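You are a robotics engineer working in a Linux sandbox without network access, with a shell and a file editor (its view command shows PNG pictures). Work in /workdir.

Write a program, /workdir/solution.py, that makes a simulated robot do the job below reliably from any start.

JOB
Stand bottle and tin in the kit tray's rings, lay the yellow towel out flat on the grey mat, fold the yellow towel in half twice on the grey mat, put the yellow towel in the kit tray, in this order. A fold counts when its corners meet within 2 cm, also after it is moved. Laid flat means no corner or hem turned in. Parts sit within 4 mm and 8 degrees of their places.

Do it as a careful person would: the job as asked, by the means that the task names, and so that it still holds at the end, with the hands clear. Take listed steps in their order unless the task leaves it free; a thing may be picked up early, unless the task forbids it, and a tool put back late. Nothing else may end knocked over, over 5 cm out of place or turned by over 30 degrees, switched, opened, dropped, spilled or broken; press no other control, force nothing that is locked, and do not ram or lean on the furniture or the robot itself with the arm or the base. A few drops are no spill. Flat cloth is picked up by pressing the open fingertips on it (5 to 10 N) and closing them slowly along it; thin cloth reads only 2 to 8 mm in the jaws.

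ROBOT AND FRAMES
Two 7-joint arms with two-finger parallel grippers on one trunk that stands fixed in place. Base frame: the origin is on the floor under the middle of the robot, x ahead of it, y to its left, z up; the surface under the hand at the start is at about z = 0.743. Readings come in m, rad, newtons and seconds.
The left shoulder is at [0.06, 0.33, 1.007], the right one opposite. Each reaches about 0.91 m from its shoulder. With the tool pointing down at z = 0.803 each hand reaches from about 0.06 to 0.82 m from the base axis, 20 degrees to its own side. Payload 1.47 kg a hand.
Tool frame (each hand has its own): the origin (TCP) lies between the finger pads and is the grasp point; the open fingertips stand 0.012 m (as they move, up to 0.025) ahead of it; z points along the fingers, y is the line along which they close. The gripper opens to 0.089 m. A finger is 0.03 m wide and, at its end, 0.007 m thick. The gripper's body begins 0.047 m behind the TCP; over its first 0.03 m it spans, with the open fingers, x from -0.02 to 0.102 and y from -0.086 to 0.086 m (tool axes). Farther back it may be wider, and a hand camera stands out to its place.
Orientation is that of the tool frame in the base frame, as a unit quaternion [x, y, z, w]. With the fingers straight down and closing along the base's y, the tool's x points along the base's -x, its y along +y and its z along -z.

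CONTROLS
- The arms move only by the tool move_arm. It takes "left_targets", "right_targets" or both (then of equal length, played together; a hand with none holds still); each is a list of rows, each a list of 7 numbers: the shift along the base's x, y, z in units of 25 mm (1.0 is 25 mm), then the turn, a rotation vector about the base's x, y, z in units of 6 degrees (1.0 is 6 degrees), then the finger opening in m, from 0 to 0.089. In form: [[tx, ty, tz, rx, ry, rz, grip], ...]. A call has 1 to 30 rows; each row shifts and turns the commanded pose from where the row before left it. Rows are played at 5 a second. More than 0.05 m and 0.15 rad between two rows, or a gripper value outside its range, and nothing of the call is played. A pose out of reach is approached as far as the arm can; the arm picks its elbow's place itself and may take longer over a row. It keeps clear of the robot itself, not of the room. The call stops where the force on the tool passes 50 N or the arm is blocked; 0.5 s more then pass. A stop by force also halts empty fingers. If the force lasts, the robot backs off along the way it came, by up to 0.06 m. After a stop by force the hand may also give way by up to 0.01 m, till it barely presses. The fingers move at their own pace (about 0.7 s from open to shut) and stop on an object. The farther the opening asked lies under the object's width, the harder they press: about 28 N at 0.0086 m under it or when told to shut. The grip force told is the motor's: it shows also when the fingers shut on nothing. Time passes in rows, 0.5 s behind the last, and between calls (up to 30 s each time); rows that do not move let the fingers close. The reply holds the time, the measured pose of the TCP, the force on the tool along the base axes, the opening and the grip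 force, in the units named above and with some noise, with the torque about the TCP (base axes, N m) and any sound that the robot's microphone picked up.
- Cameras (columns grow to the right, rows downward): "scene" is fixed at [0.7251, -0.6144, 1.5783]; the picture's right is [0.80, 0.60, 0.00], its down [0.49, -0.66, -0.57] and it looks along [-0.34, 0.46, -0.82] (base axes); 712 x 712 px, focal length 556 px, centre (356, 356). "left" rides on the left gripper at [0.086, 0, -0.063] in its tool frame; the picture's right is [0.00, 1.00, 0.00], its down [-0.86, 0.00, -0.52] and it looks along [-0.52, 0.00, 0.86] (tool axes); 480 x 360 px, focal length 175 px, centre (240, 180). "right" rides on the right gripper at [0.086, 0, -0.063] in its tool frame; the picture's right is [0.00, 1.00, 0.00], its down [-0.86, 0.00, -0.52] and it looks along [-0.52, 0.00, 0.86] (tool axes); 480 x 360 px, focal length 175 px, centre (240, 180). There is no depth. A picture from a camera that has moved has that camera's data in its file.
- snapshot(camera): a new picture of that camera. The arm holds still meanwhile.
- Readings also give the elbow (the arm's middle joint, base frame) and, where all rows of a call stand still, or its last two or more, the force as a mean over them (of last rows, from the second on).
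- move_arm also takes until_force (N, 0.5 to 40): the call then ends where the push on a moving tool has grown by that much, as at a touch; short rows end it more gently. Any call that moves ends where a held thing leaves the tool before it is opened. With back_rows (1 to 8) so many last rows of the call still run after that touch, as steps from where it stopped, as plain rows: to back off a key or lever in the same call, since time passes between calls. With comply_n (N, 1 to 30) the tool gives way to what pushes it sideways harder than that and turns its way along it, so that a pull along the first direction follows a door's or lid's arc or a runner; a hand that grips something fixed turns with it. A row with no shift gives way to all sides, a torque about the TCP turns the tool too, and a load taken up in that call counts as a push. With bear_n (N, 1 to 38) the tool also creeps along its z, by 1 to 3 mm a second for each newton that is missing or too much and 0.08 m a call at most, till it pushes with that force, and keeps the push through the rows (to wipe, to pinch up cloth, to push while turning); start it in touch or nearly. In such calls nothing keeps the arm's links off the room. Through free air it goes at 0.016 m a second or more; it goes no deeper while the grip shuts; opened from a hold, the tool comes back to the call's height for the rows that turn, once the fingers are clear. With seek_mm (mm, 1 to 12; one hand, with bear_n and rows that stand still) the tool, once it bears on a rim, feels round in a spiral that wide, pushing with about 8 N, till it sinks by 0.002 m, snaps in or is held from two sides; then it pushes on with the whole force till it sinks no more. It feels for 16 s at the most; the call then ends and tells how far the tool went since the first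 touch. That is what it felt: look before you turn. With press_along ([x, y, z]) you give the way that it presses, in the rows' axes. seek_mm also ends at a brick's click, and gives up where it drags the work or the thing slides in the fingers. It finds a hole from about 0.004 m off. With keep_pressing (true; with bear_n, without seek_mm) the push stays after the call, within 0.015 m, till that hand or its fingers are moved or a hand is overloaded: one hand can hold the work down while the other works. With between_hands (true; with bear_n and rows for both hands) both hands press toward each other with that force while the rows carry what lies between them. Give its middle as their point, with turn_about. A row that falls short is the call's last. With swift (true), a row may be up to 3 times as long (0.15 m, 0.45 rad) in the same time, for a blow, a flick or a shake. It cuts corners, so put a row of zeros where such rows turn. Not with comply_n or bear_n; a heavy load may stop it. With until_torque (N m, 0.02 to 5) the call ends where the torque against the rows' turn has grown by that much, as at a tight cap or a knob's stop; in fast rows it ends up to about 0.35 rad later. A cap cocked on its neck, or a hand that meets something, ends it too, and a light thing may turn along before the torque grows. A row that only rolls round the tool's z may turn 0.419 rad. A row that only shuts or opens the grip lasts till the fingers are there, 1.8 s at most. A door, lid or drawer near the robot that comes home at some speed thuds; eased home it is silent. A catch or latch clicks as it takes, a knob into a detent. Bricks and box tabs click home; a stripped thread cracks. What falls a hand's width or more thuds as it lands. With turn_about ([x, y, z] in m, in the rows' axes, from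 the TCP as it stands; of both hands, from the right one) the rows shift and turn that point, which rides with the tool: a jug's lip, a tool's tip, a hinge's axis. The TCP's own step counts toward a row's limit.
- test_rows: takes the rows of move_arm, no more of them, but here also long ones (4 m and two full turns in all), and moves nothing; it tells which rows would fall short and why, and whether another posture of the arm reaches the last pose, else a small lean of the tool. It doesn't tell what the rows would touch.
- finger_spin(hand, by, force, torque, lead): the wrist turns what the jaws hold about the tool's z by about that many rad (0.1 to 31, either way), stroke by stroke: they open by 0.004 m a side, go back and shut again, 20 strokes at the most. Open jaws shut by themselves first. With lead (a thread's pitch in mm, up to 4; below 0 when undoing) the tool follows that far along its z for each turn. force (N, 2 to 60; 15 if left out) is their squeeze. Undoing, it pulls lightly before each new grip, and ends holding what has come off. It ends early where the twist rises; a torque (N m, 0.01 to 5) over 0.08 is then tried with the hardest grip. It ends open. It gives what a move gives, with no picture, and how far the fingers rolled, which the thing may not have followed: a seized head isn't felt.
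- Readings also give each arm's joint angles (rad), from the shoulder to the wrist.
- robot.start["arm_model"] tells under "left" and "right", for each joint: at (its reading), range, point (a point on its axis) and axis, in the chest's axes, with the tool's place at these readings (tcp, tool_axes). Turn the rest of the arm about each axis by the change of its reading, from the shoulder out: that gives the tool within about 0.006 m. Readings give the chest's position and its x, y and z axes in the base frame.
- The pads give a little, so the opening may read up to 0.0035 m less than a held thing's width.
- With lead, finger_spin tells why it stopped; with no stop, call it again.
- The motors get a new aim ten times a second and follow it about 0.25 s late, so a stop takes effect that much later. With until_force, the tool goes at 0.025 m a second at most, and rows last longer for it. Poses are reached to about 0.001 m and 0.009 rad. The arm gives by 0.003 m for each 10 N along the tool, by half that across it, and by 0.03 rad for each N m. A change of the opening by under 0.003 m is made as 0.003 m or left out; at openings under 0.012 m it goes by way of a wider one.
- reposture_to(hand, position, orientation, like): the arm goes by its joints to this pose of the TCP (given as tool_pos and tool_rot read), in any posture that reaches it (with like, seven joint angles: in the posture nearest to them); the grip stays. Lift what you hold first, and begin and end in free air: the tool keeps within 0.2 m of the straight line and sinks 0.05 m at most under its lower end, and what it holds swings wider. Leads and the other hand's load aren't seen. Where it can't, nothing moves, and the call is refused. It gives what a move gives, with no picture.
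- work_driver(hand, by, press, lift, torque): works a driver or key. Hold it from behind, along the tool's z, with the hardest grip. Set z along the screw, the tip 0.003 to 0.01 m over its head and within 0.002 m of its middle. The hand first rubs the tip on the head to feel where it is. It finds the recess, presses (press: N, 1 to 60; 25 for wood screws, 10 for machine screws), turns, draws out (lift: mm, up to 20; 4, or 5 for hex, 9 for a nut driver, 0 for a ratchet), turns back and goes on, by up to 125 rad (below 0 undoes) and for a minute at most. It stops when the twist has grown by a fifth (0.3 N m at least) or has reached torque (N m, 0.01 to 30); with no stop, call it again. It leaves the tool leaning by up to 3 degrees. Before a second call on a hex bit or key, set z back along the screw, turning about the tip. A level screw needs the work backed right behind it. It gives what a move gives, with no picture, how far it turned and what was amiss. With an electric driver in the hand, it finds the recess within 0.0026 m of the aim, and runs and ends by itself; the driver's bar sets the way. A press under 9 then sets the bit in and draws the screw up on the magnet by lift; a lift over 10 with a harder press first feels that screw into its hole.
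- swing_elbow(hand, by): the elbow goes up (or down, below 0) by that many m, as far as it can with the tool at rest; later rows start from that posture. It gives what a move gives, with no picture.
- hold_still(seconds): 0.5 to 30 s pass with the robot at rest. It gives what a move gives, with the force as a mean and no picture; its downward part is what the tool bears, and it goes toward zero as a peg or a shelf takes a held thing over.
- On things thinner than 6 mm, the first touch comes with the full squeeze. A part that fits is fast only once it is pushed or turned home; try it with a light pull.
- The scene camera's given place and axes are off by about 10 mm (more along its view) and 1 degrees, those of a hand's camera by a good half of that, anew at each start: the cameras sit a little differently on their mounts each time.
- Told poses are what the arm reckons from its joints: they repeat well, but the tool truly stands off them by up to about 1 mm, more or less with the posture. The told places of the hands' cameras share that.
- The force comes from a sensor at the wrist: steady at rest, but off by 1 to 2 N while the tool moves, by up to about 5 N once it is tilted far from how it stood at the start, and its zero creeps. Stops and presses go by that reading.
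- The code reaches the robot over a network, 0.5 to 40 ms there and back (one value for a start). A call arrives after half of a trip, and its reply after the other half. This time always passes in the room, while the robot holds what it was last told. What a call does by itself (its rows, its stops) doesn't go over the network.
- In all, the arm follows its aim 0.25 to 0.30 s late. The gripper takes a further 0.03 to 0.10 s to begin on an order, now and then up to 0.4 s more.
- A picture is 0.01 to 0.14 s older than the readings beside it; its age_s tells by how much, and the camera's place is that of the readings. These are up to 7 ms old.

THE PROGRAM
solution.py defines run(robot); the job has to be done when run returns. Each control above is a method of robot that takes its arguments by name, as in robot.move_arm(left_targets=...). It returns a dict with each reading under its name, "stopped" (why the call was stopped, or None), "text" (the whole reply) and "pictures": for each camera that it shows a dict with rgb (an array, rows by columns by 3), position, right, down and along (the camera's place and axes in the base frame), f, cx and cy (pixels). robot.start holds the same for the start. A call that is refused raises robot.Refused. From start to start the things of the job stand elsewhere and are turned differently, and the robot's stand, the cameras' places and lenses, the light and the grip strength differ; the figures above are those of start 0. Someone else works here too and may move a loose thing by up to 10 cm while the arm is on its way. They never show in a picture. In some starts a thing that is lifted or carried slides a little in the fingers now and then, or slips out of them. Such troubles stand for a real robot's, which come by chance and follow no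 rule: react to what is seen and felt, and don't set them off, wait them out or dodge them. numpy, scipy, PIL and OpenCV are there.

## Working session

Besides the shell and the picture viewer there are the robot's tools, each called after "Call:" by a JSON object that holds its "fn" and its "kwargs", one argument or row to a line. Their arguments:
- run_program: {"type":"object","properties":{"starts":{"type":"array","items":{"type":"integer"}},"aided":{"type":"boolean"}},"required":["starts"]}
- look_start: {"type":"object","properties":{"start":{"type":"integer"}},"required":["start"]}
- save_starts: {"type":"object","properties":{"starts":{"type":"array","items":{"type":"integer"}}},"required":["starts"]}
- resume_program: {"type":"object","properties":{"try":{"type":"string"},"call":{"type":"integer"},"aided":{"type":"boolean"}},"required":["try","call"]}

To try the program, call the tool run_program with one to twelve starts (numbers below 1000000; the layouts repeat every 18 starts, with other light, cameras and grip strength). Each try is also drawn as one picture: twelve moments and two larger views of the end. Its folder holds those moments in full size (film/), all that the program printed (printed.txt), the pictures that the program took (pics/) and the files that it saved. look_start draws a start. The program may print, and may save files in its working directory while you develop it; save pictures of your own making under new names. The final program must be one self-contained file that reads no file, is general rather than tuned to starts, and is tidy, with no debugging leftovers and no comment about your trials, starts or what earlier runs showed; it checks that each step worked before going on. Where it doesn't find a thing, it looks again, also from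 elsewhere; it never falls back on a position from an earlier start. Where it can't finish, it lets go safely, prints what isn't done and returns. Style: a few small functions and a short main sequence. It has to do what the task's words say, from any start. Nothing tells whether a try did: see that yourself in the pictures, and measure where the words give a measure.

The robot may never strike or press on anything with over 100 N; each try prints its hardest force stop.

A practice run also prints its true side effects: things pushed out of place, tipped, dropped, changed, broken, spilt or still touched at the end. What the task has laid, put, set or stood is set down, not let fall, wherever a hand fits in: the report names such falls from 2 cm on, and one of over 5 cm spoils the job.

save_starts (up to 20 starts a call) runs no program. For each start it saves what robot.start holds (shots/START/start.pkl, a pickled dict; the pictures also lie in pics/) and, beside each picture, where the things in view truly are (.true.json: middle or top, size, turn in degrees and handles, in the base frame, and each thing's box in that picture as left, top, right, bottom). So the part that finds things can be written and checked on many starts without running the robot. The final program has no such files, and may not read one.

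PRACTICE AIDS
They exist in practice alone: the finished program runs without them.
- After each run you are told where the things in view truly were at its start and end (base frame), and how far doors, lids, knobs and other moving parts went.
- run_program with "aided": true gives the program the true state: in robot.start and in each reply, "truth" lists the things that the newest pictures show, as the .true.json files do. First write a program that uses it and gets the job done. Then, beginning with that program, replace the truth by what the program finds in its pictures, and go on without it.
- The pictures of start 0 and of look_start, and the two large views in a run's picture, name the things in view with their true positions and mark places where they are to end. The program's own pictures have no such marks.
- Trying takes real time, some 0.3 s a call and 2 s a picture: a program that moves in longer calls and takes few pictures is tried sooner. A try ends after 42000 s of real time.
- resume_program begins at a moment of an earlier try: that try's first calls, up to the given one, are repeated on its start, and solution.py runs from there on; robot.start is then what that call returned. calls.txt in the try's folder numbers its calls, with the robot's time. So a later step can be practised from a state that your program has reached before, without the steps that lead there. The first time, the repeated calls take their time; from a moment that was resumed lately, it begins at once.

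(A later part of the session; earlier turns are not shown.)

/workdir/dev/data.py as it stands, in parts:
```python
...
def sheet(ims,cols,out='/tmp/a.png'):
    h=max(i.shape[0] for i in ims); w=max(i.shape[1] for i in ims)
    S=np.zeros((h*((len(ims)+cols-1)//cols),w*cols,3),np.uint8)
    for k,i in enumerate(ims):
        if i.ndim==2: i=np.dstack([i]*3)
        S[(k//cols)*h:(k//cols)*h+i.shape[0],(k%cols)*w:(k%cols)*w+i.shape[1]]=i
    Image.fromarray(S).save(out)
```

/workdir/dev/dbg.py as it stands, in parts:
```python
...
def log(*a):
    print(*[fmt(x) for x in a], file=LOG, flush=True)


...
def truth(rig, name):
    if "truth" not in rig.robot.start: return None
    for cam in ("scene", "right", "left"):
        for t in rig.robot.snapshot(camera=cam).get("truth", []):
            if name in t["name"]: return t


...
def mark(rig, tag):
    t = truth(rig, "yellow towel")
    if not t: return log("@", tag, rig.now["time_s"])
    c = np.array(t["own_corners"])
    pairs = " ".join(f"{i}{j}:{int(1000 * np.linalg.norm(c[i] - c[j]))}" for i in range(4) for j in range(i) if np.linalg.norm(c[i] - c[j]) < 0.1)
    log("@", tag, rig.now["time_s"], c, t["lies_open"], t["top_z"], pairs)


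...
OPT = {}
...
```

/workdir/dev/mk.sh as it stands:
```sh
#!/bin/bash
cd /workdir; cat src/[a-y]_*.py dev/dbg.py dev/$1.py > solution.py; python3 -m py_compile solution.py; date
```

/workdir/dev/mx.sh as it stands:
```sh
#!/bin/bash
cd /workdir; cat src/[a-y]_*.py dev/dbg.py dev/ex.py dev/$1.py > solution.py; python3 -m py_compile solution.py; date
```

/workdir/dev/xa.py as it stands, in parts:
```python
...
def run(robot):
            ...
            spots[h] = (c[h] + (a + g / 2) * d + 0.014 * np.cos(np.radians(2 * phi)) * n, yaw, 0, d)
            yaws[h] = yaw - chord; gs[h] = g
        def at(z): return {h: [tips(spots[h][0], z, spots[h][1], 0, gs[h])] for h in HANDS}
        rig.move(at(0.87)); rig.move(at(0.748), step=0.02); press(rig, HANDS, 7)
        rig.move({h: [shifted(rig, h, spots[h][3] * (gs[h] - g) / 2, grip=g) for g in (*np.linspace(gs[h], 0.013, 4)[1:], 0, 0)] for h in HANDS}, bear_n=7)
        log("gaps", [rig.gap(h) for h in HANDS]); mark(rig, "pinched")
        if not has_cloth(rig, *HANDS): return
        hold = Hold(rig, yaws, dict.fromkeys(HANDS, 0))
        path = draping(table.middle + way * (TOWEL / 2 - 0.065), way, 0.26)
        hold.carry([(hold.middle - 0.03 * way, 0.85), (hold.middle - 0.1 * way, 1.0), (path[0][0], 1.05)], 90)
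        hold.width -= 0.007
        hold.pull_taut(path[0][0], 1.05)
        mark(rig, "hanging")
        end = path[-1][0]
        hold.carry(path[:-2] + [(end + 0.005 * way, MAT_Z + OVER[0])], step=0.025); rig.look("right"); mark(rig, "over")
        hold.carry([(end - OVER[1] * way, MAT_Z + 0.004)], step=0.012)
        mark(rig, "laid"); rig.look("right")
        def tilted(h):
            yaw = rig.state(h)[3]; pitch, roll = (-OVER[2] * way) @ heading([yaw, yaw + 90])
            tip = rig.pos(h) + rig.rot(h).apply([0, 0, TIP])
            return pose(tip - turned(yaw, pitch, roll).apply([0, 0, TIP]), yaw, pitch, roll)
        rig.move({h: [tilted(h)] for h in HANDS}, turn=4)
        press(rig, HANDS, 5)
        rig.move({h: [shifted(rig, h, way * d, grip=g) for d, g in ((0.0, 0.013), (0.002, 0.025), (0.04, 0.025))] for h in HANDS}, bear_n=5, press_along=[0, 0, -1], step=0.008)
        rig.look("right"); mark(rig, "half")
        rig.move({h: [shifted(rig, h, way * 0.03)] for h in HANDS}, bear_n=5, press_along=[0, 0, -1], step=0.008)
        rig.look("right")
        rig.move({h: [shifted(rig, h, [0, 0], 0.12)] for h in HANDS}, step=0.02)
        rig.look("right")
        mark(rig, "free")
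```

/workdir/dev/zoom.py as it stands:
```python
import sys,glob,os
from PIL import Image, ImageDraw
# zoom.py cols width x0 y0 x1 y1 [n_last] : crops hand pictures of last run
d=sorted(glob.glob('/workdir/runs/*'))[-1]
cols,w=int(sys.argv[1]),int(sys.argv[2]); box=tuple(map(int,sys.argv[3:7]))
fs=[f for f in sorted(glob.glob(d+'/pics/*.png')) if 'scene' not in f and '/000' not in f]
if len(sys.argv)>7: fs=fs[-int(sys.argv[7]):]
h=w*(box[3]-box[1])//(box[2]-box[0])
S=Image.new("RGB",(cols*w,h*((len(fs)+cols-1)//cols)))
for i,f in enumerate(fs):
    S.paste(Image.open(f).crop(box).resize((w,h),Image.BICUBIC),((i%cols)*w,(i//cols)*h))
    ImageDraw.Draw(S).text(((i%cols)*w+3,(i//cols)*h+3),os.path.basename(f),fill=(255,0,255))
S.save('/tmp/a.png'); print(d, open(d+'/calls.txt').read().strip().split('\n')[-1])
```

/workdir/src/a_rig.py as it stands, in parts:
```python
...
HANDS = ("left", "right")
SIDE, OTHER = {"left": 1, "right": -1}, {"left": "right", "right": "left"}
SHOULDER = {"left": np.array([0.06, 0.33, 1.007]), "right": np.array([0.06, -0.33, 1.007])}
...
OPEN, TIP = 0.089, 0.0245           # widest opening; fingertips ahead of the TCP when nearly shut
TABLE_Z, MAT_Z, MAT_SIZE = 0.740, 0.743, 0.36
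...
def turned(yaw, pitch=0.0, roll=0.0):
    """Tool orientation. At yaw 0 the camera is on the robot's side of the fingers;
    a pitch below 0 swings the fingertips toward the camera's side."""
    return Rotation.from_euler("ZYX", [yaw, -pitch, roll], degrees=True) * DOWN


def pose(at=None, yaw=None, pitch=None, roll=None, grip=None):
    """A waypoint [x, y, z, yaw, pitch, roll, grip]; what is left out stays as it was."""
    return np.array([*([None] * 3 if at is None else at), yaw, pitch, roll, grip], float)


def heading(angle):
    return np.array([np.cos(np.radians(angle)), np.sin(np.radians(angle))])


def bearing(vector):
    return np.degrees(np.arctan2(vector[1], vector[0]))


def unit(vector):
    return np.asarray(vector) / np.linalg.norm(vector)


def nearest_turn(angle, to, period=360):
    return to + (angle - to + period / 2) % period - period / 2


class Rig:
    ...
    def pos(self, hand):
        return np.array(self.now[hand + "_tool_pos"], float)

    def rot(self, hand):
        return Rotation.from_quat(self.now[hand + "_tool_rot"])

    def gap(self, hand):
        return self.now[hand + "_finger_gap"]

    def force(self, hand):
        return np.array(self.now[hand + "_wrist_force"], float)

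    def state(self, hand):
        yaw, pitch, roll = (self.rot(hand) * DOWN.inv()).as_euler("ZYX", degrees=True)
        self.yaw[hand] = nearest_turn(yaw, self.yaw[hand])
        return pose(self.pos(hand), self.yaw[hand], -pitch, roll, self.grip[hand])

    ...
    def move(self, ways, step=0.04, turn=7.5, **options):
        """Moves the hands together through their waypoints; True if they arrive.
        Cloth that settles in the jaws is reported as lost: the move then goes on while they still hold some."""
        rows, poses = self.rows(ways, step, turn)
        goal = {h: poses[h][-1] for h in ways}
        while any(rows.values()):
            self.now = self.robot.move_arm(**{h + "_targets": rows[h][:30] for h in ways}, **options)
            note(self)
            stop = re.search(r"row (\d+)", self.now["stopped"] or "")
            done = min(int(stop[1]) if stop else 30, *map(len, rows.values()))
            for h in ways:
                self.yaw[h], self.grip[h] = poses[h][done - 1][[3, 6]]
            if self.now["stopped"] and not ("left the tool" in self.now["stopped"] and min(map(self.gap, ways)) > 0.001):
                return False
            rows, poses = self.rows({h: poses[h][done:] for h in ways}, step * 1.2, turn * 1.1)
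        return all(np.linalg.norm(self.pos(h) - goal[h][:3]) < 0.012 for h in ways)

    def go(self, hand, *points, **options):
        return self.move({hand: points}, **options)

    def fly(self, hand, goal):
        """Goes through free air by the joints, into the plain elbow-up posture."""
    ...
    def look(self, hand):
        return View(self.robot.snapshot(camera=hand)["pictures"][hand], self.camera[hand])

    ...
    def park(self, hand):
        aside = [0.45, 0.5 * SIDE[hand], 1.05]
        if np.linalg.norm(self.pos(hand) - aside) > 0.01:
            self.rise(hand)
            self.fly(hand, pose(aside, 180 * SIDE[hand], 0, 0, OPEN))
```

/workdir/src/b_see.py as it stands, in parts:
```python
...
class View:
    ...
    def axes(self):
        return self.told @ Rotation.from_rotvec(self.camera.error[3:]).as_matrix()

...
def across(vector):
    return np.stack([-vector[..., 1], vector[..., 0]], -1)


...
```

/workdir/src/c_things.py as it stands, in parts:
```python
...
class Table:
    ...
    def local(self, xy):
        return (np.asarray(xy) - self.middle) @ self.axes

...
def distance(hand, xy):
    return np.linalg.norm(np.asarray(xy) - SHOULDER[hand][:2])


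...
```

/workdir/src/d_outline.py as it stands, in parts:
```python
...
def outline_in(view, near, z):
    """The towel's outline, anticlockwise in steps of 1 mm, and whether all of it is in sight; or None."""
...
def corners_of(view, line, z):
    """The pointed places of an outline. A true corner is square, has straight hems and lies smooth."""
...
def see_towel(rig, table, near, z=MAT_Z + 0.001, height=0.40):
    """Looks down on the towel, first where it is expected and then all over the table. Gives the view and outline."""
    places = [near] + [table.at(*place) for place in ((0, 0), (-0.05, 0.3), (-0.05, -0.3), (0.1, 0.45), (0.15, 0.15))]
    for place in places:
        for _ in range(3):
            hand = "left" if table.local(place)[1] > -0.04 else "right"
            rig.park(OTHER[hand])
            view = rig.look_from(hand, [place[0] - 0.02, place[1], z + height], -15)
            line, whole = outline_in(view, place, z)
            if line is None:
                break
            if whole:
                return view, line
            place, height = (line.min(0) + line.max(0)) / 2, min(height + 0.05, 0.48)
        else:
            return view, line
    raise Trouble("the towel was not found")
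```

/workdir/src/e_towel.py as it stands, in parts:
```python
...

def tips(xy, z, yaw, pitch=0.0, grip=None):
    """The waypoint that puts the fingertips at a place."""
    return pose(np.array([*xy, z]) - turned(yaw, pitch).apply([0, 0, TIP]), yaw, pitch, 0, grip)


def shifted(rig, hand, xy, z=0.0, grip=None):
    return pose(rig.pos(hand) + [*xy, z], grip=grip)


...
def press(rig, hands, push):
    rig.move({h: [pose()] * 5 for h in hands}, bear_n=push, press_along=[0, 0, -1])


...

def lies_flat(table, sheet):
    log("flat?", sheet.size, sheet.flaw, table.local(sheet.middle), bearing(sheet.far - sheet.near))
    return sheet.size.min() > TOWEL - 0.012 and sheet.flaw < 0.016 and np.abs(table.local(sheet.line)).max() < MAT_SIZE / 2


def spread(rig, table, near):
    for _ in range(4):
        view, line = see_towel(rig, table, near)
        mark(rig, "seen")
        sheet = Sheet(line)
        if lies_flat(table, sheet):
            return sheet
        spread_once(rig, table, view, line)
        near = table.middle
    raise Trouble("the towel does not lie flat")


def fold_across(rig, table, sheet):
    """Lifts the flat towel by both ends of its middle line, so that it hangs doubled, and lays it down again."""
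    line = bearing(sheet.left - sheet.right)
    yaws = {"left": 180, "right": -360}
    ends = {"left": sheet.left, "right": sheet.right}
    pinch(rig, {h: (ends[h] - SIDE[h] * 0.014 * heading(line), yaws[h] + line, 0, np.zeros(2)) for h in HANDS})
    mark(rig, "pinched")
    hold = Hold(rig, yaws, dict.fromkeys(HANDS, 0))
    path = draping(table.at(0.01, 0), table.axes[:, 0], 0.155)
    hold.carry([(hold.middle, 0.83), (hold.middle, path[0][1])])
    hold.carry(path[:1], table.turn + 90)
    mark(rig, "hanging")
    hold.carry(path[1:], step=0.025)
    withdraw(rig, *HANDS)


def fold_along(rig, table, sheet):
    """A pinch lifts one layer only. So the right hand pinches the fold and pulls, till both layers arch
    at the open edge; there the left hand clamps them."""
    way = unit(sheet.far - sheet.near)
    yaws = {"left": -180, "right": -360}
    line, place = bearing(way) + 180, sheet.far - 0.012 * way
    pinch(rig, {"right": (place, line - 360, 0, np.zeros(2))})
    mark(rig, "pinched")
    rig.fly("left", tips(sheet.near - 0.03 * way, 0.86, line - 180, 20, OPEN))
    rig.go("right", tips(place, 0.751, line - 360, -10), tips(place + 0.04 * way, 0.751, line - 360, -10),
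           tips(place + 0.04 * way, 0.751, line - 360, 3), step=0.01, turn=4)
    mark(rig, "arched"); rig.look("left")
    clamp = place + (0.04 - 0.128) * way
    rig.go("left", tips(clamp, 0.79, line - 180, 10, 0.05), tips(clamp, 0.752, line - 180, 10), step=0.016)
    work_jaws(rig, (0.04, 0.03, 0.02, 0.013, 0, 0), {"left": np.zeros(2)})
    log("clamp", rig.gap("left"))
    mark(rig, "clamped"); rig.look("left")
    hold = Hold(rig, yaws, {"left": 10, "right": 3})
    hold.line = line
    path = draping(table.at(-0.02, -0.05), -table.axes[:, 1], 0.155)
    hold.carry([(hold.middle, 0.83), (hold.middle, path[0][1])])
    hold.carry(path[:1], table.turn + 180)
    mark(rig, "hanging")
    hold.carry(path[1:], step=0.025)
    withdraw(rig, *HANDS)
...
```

```bash
cd /workdir; cat $(ls -d runs/* | tail -1)/log.txt; rm /tmp/a.png; python3 dev/zoom.py 4 420 90 0 390 300 4
```

```text
gaps [.0027 .0024]
@ pinched 72.3 [[.265 .059 .744] [.261 -.232 .744] [.522 -.24 .744] [.52 .038 .752]] .9 .759 
taut .2758 4.0
@ hanging 78.5 [[.569 .053 1.035] [.568 -.246 1.035] [.565 -.243 .795] [.571 .04 .803]] .06 1.063 
@ over 82.4 [[.306 .053 .768] [.305 -.246 .769] [.555 -.247 .744] [.549 .039 .753]] .84 .797 
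@ laid 83.8 [[.312 .052 .745] [.314 -.246 .744] [.555 -.247 .744] [.548 .039 .753]] .82 .761 
@ half 88.8 [[.281 .052 .744] [.282 -.246 .744] [.529 -.25 .744] [.522 .043 .752]] .85 .762 
   !! 91.5 right hand : row 1 (row 1: the arm would meet the robot's body; short by 0.02 m and 0.0 rad)
   !! stop 91.5 stopped in row 1 (left hand): the force on the tool passed its limit at 57 N (the readings are from after the stop); the commanded pose is now the mea
@ free 91.5 [[.249 .049 .744] [.253 -.242 .745] [.499 -.25 .744] [.49 .043 .753]] .83 .761 
/workdir/runs/053_start0 69 91.5 s snapshot
```

View /tmp/a.png

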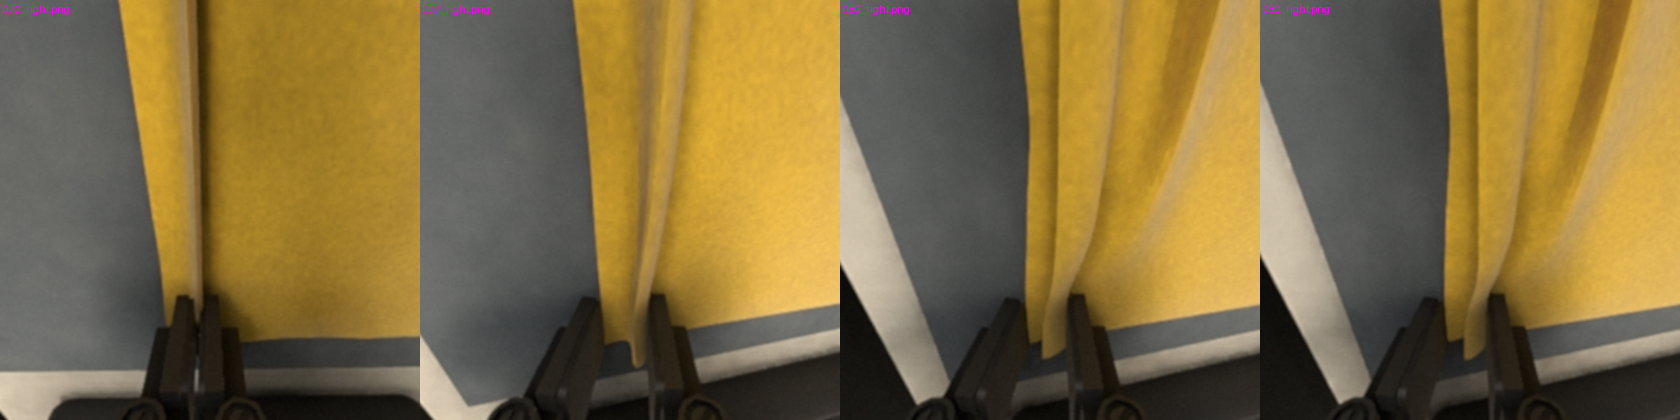

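```bash
cd /workdir && python3 - <<'EOF'
p='dev/x21.py'; s=open(p).read()
a=s.index('        def tilted(h)'); b=s.index('        rig.move({h: [shifted(rig, h, [0, 0], 0.12)] for h in HANDS}, step=0.02)\n        rig.look("right")')
s=s[:a]+'''        rig.move({h: [shifted(rig, h, way * 0, 0.003, grip=0.03), shifted(rig, h, way * 0, 0.04), shifted(rig, h, way * 0.012, 0.04, grip=0)] for h in HANDS}, step=0.02)
        rig.look("right"); mark(rig, "open")
        c = np.array(truth(rig, "yellow towel")["own_corners"])[:, :2]
        c = c[np.argsort(-forward * c[:, 0])[:2]]; c = dict(zip(HANDS, c[np.argsort(-c[:, 1])]))
        rig.move({h: [tips(c[h] - 0.004 * way - [0, SIDE[h] * 0.02], z, rig.state(h)[3]) for z in (0.78, 0.748)] for h in HANDS}, step=0.015)
        press(rig, HANDS, 4); rig.look("right")
        rig.move({h: [shifted(rig, h, way * 0.07)] for h in HANDS}, bear_n=4, press_along=[0, 0, -1], step=0.01)
        rig.look("right"); mark(rig, "ironed")
'''+s[b:]
s=s.replace("TOWEL / 2 - 0.065), way, 0.26","TOWEL / 2 - 0.075), way, 0.26").replace('; rig.look("right"); mark(rig, "over")','').replace('mark(rig, "laid"); rig.look("right")','mark(rig, "laid")')
open('dev/x22.py','w').write(s)
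EOF
(echo "OVER = (0.04, 0.018, 12); PARAM = [(-1, dict(left=(90, 0.013, 0.036), right=(90, 0.013, 0.036))), (1, dict(left=(90, 0.010, 0.044), right=(90, 0.010, 0.044)))]"; cat dev/x22.py) > dev/xa.py; dev/mx.sh xa
```

```text
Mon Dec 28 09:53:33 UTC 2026
```

Call:
{"fn": "resume_program", "kwargs": {
  "try": "010_start0",
  "call": 38,
  "aided": true
}}

```text
start 0: the program ran to its end; ended at 119 s after 57 calls; force stops 0; side effects: none; picture: runs/054_start0/film.png
truly, at the start (base frame, m): polish bottle middle [0.681, 0.111, 0.801], turned -45.0 degrees; wax tin middle [0.585, 0.234, 0.76], turned -76.0 degrees; yellow towel middle [0.304, 0.205, 0.758], its own corners [[0.215, 0.309, 0.759], [0.288, 0.253, 0.741], [0.276, 0.049, 0.744], [0.428, 0.167, 0.741]], 32% lying open; grey mat top [0.395, -0.095, 0.743], turned -90.0 degrees; kit tray top [0.348, -0.413, 0.744], turned -90.0 degrees; kit tray middle [0.381, -0.413, 0.757], turned -90.0 degrees
truly, at the end (base frame, m): polish bottle middle [0.681, 0.111, 0.801], turned -45.0 degrees; wax tin middle [0.585, 0.234, 0.76], turned -76.0 degrees; yellow towel middle [0.379, -0.09, 0.745], its own corners [[0.239, 0.066, 0.744], [0.233, -0.232, 0.744], [0.53, -0.24, 0.744], [0.463, 0.047, 0.744]], 91% lying open; grey mat top [0.395, -0.095, 0.743], turned -90.0 degrees; kit tray top [0.348, -0.413, 0.744], turned -90.0 degrees; kit tray middle [0.381, -0.413, 0.757], turned -90.0 degrees
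```

```bash
cd /workdir; cat $(ls -d runs/* | tail -1)/log.txt; rm /tmp/a.png; python3 dev/zoom.py 4 400 60 0 420 270 8
```

```text
gaps [.0024 .0024]
@ pinched 72.3 [[.265 .059 .744] [.26 -.232 .744] [.522 -.24 .744] [.52 .038 .752]] .9 .759 
taut .2763 4.0
@ hanging 78.7 [[.576 .053 1.034] [.58 -.247 1.035] [.573 -.244 .796] [.573 .038 .802]] .06 1.063 
@ laid 84.0 [[.325 .053 .745] [.327 -.246 .744] [.565 -.247 .744] [.559 .039 .753]] .79 .76 
@ open 85.3 [[.328 .053 .745] [.327 -.244 .746] [.565 -.247 .744] [.559 .039 .753]] .79 .755 
@ ironed 90.4 [[.269 .051 .744] [.266 -.243 .744] [.565 -.247 .744] [.559 .039 .753]] .98 .753 
@ free 92.2 [[.268 .051 .744] [.266 -.245 .744] [.564 -.247 .744] [.559 .039 .753]] .98 .753 
gaps [.0027 .0044]
@ pinched 99.5 [[.27 .053 .744] [.267 -.245 .744] [.531 -.25 .744] [.522 .04 .745]] .89 .763 
taut .2642 1.05
@ hanging 105.3 [[.218 .073 .814] [.212 -.224 .797] [.215 -.243 1.036] [.216 .053 1.037]] .08 1.063 
@ laid 110.6 [[.237 .069 .744] [.225 -.227 .744] [.464 -.241 .745] [.463 .051 .747]] .8 .764 
@ open 112.5 [[.237 .069 .744] [.225 -.227 .744] [.469 -.241 .744] [.469 .052 .746]] .82 .77 
@ ironed 117.6 [[.239 .066 .744] [.233 -.232 .744] [.532 -.241 .744] [.463 .046 .744]] .91 .761 
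@ free 119.4 [[.239 .066 .744] [.233 -.232 .744] [.53 -.24 .744] [.463 .047 .744]] .91 .761 
/workdir/runs/054_start0 95 119.4 s snapshot
```

View /tmp/a.png

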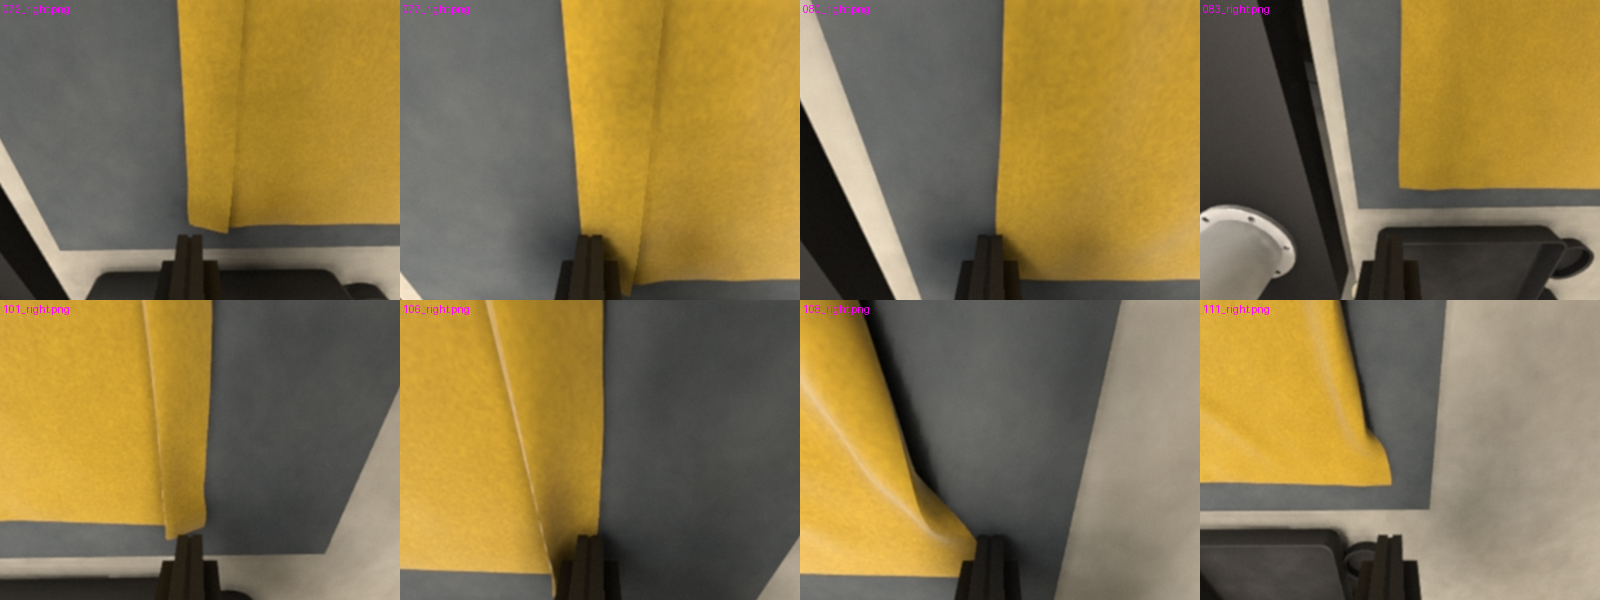

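```bash
cd /workdir
python3 - <<'EOF'
p='src/e_towel.py'; s=open(p).read()
a=s.index('def tips('); b=s.index('def lies_flat')
s=s[:a]+'''def tips(xy, z, yaw, lean=0.0, grip=None):
    """The waypoint that puts the fingertips at a place, swung away from the robot by the lean."""
    pitch, roll = lean * heading(-yaw)
    return pose(np.array([*xy, z]) - turned(yaw, pitch, roll).apply([0, 0, TIP]), yaw, pitch, roll, grip)


def lean_to(hand, xy, z):
    """The least lean with which the hand's wrist stays within its reach."""
    leans = np.arange(0, 56, 2)
    wrists = np.array([*xy, z]) + 0.275 * np.stack([-np.sin(np.radians(leans)), 0 * leans, np.cos(np.radians(leans))], 1)
    return leans[np.argmax((np.linalg.norm(wrists - SHOULDER[hand], axis=1) < 0.705) | (leans == leans[-1]))]


def tip_of(rig, hand):
    return (rig.pos(hand) + rig.rot(hand).apply([0, 0, TIP]))[:2]


def shifted(rig, hand, xy=(0, 0), z=0.0, grip=None):
    return pose(rig.pos(hand) + [*xy, z], grip=grip)


def has_cloth(rig, *hands):
    return all(rig.gap(h) > 0.001 for h in hands)


def bearing_down(rig, ways, push, **options):
    return rig.move(ways, bear_n=push, press_along=[0, 0, -1], **options)


def pinch(rig, spots, opening=0.042):
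    """Presses the open fingertips on the cloth and shuts them slowly. spots: hand -> (place, yaw)."""
    for extra in (0, 0.012):
        def at(z):
            return {h: [tips(xy, z, yaw, lean_to(h, xy, MAT_Z), opening + extra)] for h, (xy, yaw) in spots.items()}

        if not rig.move(at(0.785), step=0.03):
            return False
        rig.move(at(0.747), until_force=6)
        bearing_down(rig, {h: [pose()] * 4 for h in spots}, 7)
        bearing_down(rig, {h: [pose(grip=g) for g in (*np.linspace(opening + extra, 0.013, 4)[1:], 0, 0)] for h in spots}, 7)
        log("pinch", [(h, rig.gap(h), rig.pos(h)) for h in spots])
        spots = {h: spot for h, spot in spots.items() if not has_cloth(rig, h)}
        if not spots:
            return True
        rig.move({h: [shifted(rig, h, z=0.04)] for h in spots})
    return False


def draw_along(rig, spots, way):
    """Presses the shut fingertips on the cloth, coming in low against the way, and draws it along the way."""
    def at(xy, z):
        lean = max(lean_to(h, place + share * way, MAT_Z) for h, (place, _) in spots.items() for share in (0, 1))
        return {h: [tips(place + xy, z, yaw, lean, 0)] for h, (place, yaw) in spots.items()}

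    for xy, z in ((0.022 * unit(way), 0.785), (0.022 * unit(way), MAT_Z + 0.013), (0, MAT_Z + 0.006)):
        rig.move(at(xy, z), step=0.015)
    bearing_down(rig, {h: [pose()] * 4 for h in spots}, 4)
    bearing_down(rig, {h: [shifted(rig, h, way)] for h in spots}, 4, step=0.01)
    rig.move({h: [shifted(rig, h, z=0.12)] for h in spots}, step=0.03)


def draping(end, way, length):
    """Places and heights that lay a hanging cloth of that length down along a way, with the held edge at the end."""
    path = ((length, length + 0.012), (length - 0.02, length - 0.03), (0.065, 0.06), (0.025, 0.022), (0, 0.008))
    return [(end - way * back, MAT_Z + 0.002 + height) for back, height in path]


class Hold:
    """Both hands holding the cloth, side by side on a line that runs from the right hand to the left one."""

    def __init__(self, rig, yaws, leans=None):
        left, right = (tip_of(rig, h) for h in HANDS)
        self.rig, self.yaws, self.leans = rig, yaws, leans
        self.middle, self.width = (left + right) / 2, np.linalg.norm(left - right)
        self.line = nearest_turn(bearing(left - right), 90)

    def carry(self, path, line=None, step=0.03):
        """Takes the middle of the line through places and heights; True if both hands still hold the cloth."""
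        self.line = self.line if line is None else line
        ways = {h: [] for h in HANDS}
        for self.middle, self.height in path:
            ends = {h: self.middle + SIDE[h] * self.width / 2 * heading(self.line) for h in HANDS}
            leans = self.leans or dict.fromkeys(HANDS, max(lean_to(h, ends[h], self.height) for h in HANDS))
            for h in HANDS:
                ways[h].append(tips(ends[h], self.height, self.yaws[h] + self.line, leans[h]))
        self.rig.move(ways, step=step)
        return has_cloth(self.rig, *HANDS)

    def pull_taut(self):
        def tension():
            return (self.rig.force("right") - self.rig.force("left"))[:2] @ heading(self.line) / 2

        slack = tension()
        while self.width < 0.36 and tension() < slack + 1.0 and has_cloth(self.rig, *HANDS):
            self.width += 0.006
            self.carry([(self.middle, self.height)])
        log("taut", self.width, tension() - slack)
        self.width -= 0.004


def withdraw(rig, *hands, height=0.12):
    """Opens the jaws a little and lifts the hands off the cloth."""
    rig.move({h: [pose(grip=0.03), shifted(rig, h, z=height)] for h in hands}, step=0.02)


def choose_corners(line, corners):
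    """The two neighbouring corners that are most surely true ones and can be reached, as hand -> (corner, its two hems)."""
    choices = []
    for a in corners:
        for b in corners:
            hem, span = (b.run - a.run) % (len(line) * 0.001), np.linalg.norm(a.xy - b.xy)
            for first, second in (HANDS, HANDS[::-1]):
                choice = {first: (a.xy, *a.arms), second: (b.xy, *b.arms[::-1])}
                askew = abs(nearest_turn(bearing(choice["left"][0] - choice["right"][0]), 90) - 90)
                far = max(distance(h, choice[h][0]) for h in HANDS)
                if span > 0.1 and hem < len(line) * 0.0005 and askew < 110 and far < 0.74:
                    choices.append((a.doubt + b.doubt + abs(hem - 0.28) / 0.04 + askew / 90 + (first == "left") / 2, choice))
    return min(choices, key=lambda choice: choice[0], default=(0, None))[1]


def take_corners(rig, table, choice):
    """Pinches one corner, draws it away to make room, and pinches the other. Gives the hold, or None."""
    chord = nearest_turn(bearing(choice["left"][0] - choice["right"][0]), 90)
    first, second = HANDS if chord < 90 else HANDS[::-1]
    yaws = {"left": 180, "right": -180} if first == "left" else {"left": 0, "right": -360}
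    apart = SIDE[first] * heading(chord)

    def spot(hand, corner, hem, side):
        along = bearing(across(side))
        place = corner + 0.014 * hem + 0.033 * side
        place += table.axes[:, 0] * max(0, -0.18 - table.local(place)[0])
        return place, yaws[hand] + np.clip(nearest_turn(along, chord, 180), chord - 40, chord + 40)

    spots = {h: spot(h, *choice[h]) for h in HANDS}
    room = max(0, 0.225 - np.linalg.norm(spots[first][0] - spots[second][0]))
    rig.fly(second, tips(spots[second][0] - (room + 0.04) * apart, 0.88, yaws[second] + chord, 0, OPEN))
    rig.fly(first, tips(spots[first][0], 0.88, spots[first][1], lean_to(first, spots[first][0], 0.88), OPEN))
    if not pinch(rig, {first: spots[first]}):
        return None
    place = spots[first][0] + room * apart
    rig.go(first, tips(place, 0.775, yaws[first] + chord, lean_to(first, place, 0.775)), step=0.02)
    corner = choice[second][0]
    rig.go(second, tips(corner - 0.03 * apart, 0.84, yaws[second] + chord, lean_to(second, corner, 0.84)))
    view = rig.look(second)
    line, _ = outline_in(view, corner, MAT_Z)
    again = [] if line is None else [c for c in corners_of(view, line, MAT_Z) if np.linalg.norm(c.xy - corner) < 0.04]
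    if again:
        best = min(again, key=lambda c: c.doubt + np.linalg.norm(c.xy - corner) / 0.01)
        log("again", best.xy - corner, best.doubt)
        turn = 1 if choice[second][1] @ across(choice[second][2]) < 0 else -1
        spots[second] = spot(second, best.xy, *best.arms[::turn])
    return Hold(rig, yaws) if pinch(rig, {second: spots[second]}) else None


def spread_once(rig, table, view, line):
    """Takes the towel by two corners, lets it hang, draws it out over the mat and smooths the held hem."""
    choice = choose_corners(line, corners_of(view, line, MAT_Z))
    forward = np.sign((line.mean(0) - choice["right"][0]) @ across(choice["left"][0] - choice["right"][0]))
    log("corners", [choice[h][0] for h in HANDS], forward)
    hold = take_corners(rig, table, choice)
    mark(rig, "pinched")
    if hold is None:
        return withdraw(rig, *HANDS)
    way = forward * table.axes[:, 0]
    end = table.middle + 0.07 * way
    hold.carry([(hold.middle, 0.86), (hold.middle, 1.03)])
    hold.carry([(table.at(-0.08, 0), 1.04)], table.turn + 90)
    hold.pull_taut()
    mark(rig, "hanging")
    hold.carry(draping(end, way, 0.26)[:3] + [(end + 0.005 * way, MAT_Z + 0.04)], step=0.025)
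    hold.carry([(end - 0.018 * way, MAT_Z + 0.005)], step=0.012)
    mark(rig, "laid")
    withdraw(rig, *HANDS, height=0.04)
    rig.look("right")
    draw_along(rig, {h: (tip_of(rig, h) + 0.007 * way - SIDE[h] * 0.006 * table.axes[:, 1], rig.state(h)[3]) for h in HANDS}, 0.08 * way)


'''+s[b:]
a=s.index('def fold_across')
s=s[:a]+'''def fold_across(rig, table, sheet):
    """Lifts the flat towel by both ends of its middle line, so that it hangs doubled, and lays it down again."""
    line = bearing(sheet.left - sheet.right)
    yaws, ends = {"left": 180, "right": -360}, {"left": sheet.left, "right": sheet.right}
    spots = {h: (ends[h] - SIDE[h] * 0.014 * heading(line), yaws[h] + line) for h in HANDS}
    for h in HANDS:
        rig.fly(h, tips(spots[h][0], 0.88, spots[h][1], 0, 0.04))
    pinch(rig, spots, 0.04)
    mark(rig, "pinched")
    hold = Hold(rig, yaws)
    path = draping(table.at(0.01, 0), table.axes[:, 0], 0.155)
    hold.carry([(hold.middle, 0.83), (hold.middle, path[0][1])])
    hold.carry(path[:1], table.turn + 90)
    mark(rig, "hanging")
    hold.carry(path[1:], step=0.025)
    withdraw(rig, *HANDS)


def fold_along(rig, table, sheet):
    """A pinch lifts one layer only. So the right hand pinches the fold and pulls, till both layers arch
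    at the open edge; there the left hand clamps them."""
    way = unit(sheet.far - sheet.near)
    line, place = nearest_turn(bearing(-way), 180), sheet.far - 0.012 * way
    rig.fly("left", tips(sheet.near - 0.05 * way, 0.88, line - 180, 20, OPEN))
    rig.fly("right", tips(place, 0.88, line - 360, 0, 0.04))
    pinch(rig, {"right": (place, line - 360)}, 0.04)
    mark(rig, "pinched")
    pulled = place + 0.04 * way
    rig.go("right", tips(place, 0.751, line - 360, 10), tips(pulled, 0.751, line - 360, 10), tips(pulled, 0.751, line - 360, -3), step=0.01, turn=4)
    mark(rig, "arched"); rig.look("left")
    clamp = pulled - 0.128 * way
    rig.go("left", tips(clamp, 0.79, line - 180, 10, 0.05), tips(clamp, 0.752, line - 180, 10), step=0.016)
    rig.go("left", *[pose(grip=g) for g in (0.04, 0.03, 0.02, 0.013, 0, 0)])
    log("clamp", rig.gap("left"))
    mark(rig, "clamped"); rig.look("left")
    hold = Hold(rig, {"left": -180, "right": -360}, {"left": 10, "right": -3})
    path = draping(table.at(-0.02, -0.05), -table.axes[:, 1], 0.155)
    hold.carry([(hold.middle, 0.83), (hold.middle, path[0][1])])
    hold.carry(path[:1], table.turn + 180)
    mark(rig, "hanging")
    hold.carry(path[1:], step=0.025)
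    withdraw(rig, *HANDS)


def drag_to_tray(rig, table, sheet):
    """Nips the middle of the last fold and draws the towel over the tray's wall, so that it never hangs free."""
    way = across(unit(sheet.far - sheet.near))
    yaw = bearing(way) - 270
    place = sheet.right + (OPT["bite"] - 0.0125) * way
    rig.park("left")
    rig.fly("right", tips(place - 0.005 * way, 0.86, yaw, 0, 0.025))
    rig.go("right", tips(place - 0.005 * way, 0.765, yaw), tips(place, 0.750, yaw), step=0.012)
    rig.go("right", *[shifted(rig, "right", way * (0.025 - g) / 2, grip=g) for g in (0.019, 0.013, 0, 0)])
    log("nip", rig.gap("right"))
    mark(rig, "nipped"); rig.look("right")
    along = heading(table.tray[2] + 90)
    end = table.tray[:2] - 0.068 * along
    path = ((place, 0.77), (place - 0.03 * way, 0.80), (end + 0.2 * along, 0.80), (end + 0.04 * along, 0.795), (end + 0.01 * along, 0.77), (end, 0.756))
    rig.go("right", *[tips(xy, z, table.tray[2] - 180, 10 * (i > 1)) for i, (xy, z) in enumerate(path)], step=0.02)
    withdraw(rig, "right")


'''
s=s.replace("for _ in range(4):\n        view, line = see_towel","for _ in range(3):\n        view, line = see_towel")
open(p,'w').write(s)
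p='src/a_rig.py'; s=open(p).read()
s=s.replace('''Cloth that settles in the jaws is reported as lost: the move then goes on while they still hold some."""''','''Cloth that only settles in shut jaws is reported as lost, so that such a report does not end the move."""''')
s=s.replace('and min(map(self.gap, ways)) > 0.001)','and max(self.grip[h] for h in ways) < 0.03)')
open(p,'w').write(s)
EOF
dev/mk.sh m2
```

```text
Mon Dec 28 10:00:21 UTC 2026
```

Call:
{"fn": "run_program", "kwargs": {
  "starts": [0,2,3,7],
  "aided": true
}}

```text
start 0: the program ran to its end; ended at 206 s after 143 calls; force stops 0; side effects: none; picture: runs/055_start0/film.png
truly, at the start (base frame, m): polish bottle middle [0.681, 0.111, 0.801], turned -45.0 degrees; wax tin middle [0.585, 0.234, 0.76], turned -76.0 degrees; yellow towel middle [0.304, 0.205, 0.758], its own corners [[0.215, 0.309, 0.759], [0.288, 0.253, 0.741], [0.276, 0.049, 0.744], [0.428, 0.167, 0.741]], 32% lying open; grey mat top [0.395, -0.095, 0.743], turned -90.0 degrees; kit tray top [0.348, -0.413, 0.744], turned -90.0 degrees; kit tray middle [0.381, -0.413, 0.757], turned -90.0 degrees
truly, at the end (base frame, m): polish bottle middle [0.681, 0.111, 0.801], turned -45.0 degrees; wax tin middle [0.585, 0.234, 0.76], turned -76.0 degrees; yellow towel middle [0.409, -0.093, 0.745], its own corners [[0.255, 0.05, 0.744], [0.264, -0.239, 0.745], [0.558, -0.239, 0.744], [0.55, 0.059, 0.744]], 99% lying open; grey mat top [0.395, -0.095, 0.743], turned -90.0 degrees; kit tray top [0.348, -0.413, 0.744], turned -90.0 degrees; kit tray middle [0.381, -0.413, 0.757], turned -90.0 degrees
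TROUBLE the towel does not lie flat

start 2: the program ran to its end; ended at 232 s after 155 calls; force stops 0; side effects: none; picture: runs/055_start2/film.png
truly, at the start (base frame, m): polish bottle middle [0.691, 0.237, 0.801], turned 76.0 degrees; wax tin middle [0.814, 0.286, 0.76], turned 43.0 degrees; yellow towel middle [0.453, 0.32, 0.755], its own corners [[0.361, 0.393, 0.741], [0.436, 0.34, 0.741], [0.409, 0.173, 0.764], [0.578, 0.328, 0.745]], 35% lying open; grey mat top [0.545, 0.005, 0.743], turned -90.0 degrees; kit tray top [0.498, -0.313, 0.744], turned -90.0 degrees; kit tray middle [0.531, -0.313, 0.757], turned -90.0 degrees
truly, at the end (base frame, m): polish bottle middle [0.71, 0.245, 0.801], turned 80.0 degrees; wax tin middle [0.814, 0.286, 0.76], turned 43.0 degrees; yellow towel middle [0.559, 0.006, 0.744], its own corners [[0.41, 0.156, 0.744], [0.409, -0.142, 0.746], [0.706, -0.146, 0.744], [0.707, 0.153, 0.744]], 100% lying open; grey mat top [0.545, 0.005, 0.743], turned -90.0 degrees; kit tray top [0.498, -0.313, 0.744], turned -90.0 degrees; kit tray middle [0.531, -0.313, 0.757], turned -90.0 degrees
TROUBLE the towel does not lie flat

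start 3: the program ran to its end; ended at 220 s after 149 calls; force stops 0; side effects: none; picture: runs/055_start3/film.png
truly, at the start (base frame, m): polish bottle middle [0.846, -0.016, 0.801], turned 137.0 degrees; wax tin middle [0.715, 0.279, 0.76], turned -62.0 degrees; yellow towel middle [0.551, 0.187, 0.758], its own corners [[0.512, 0.303, 0.741], [0.544, 0.19, 0.741], [0.454, 0.096, 0.741], [0.655, 0.164, 0.741]], 31% lying open; grey mat top [0.595, -0.145, 0.743], turned -90.0 degrees; kit tray top [0.548, -0.463, 0.744], turned -90.0 degrees; kit tray middle [0.581, -0.463, 0.757], turned -90.0 degrees
truly, at the end (base frame, m): polish bottle middle [0.846, -0.016, 0.801], turned 137.0 degrees; wax tin middle [0.715, 0.279, 0.76], turned -62.0 degrees; yellow towel middle [0.588, -0.155, 0.745], its own corners [[0.455, 0.003, 0.744], [0.451, -0.283, 0.745], [0.714, -0.321, 0.744], [0.751, -0.025, 0.745]], 95% lying open; grey mat top [0.595, -0.145, 0.743], turned -90.0 degrees; kit tray top [0.548, -0.463, 0.744], turned -90.0 degrees; kit tray middle [0.581, -0.463, 0.757], turned -90.0 degrees
TROUBLE the towel does not lie flat

start 7: the program ran to its end; ended at 255 s after 159 calls; force stops 0; side effects: none; picture: runs/055_start7/film.png
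truly, at the start (base frame, m): polish bottle middle [0.748, 0.154, 0.801], turned 49.0 degrees; wax tin middle [0.687, 0.246, 0.76], turned 42.0 degrees; yellow towel middle [0.399, 0.289, 0.759], its own corners [[0.367, 0.412, 0.746], [0.408, 0.316, 0.741], [0.297, 0.175, 0.746], [0.462, 0.195, 0.741]], 28% lying open; grey mat top [0.495, 0.005, 0.743], turned -90.0 degrees; kit tray top [0.448, -0.313, 0.744], turned -90.0 degrees; kit tray middle [0.481, -0.313, 0.757], turned -90.0 degrees
truly, at the end (base frame, m): polish bottle middle [0.748, 0.154, 0.801], turned 49.0 degrees; wax tin middle [0.687, 0.246, 0.76], turned 42.0 degrees; yellow towel middle [0.512, 0.005, 0.745], its own corners [[0.364, 0.151, 0.744], [0.361, -0.132, 0.745], [0.653, -0.144, 0.744], [0.659, 0.154, 0.745]], 97% lying open; grey mat top [0.495, 0.005, 0.743], turned -90.0 degrees; kit tray top [0.448, -0.313, 0.744], turned -90.0 degrees; kit tray middle [0.481, -0.313, 0.757], turned -90.0 degrees
TROUBLE the towel does not lie flat
```

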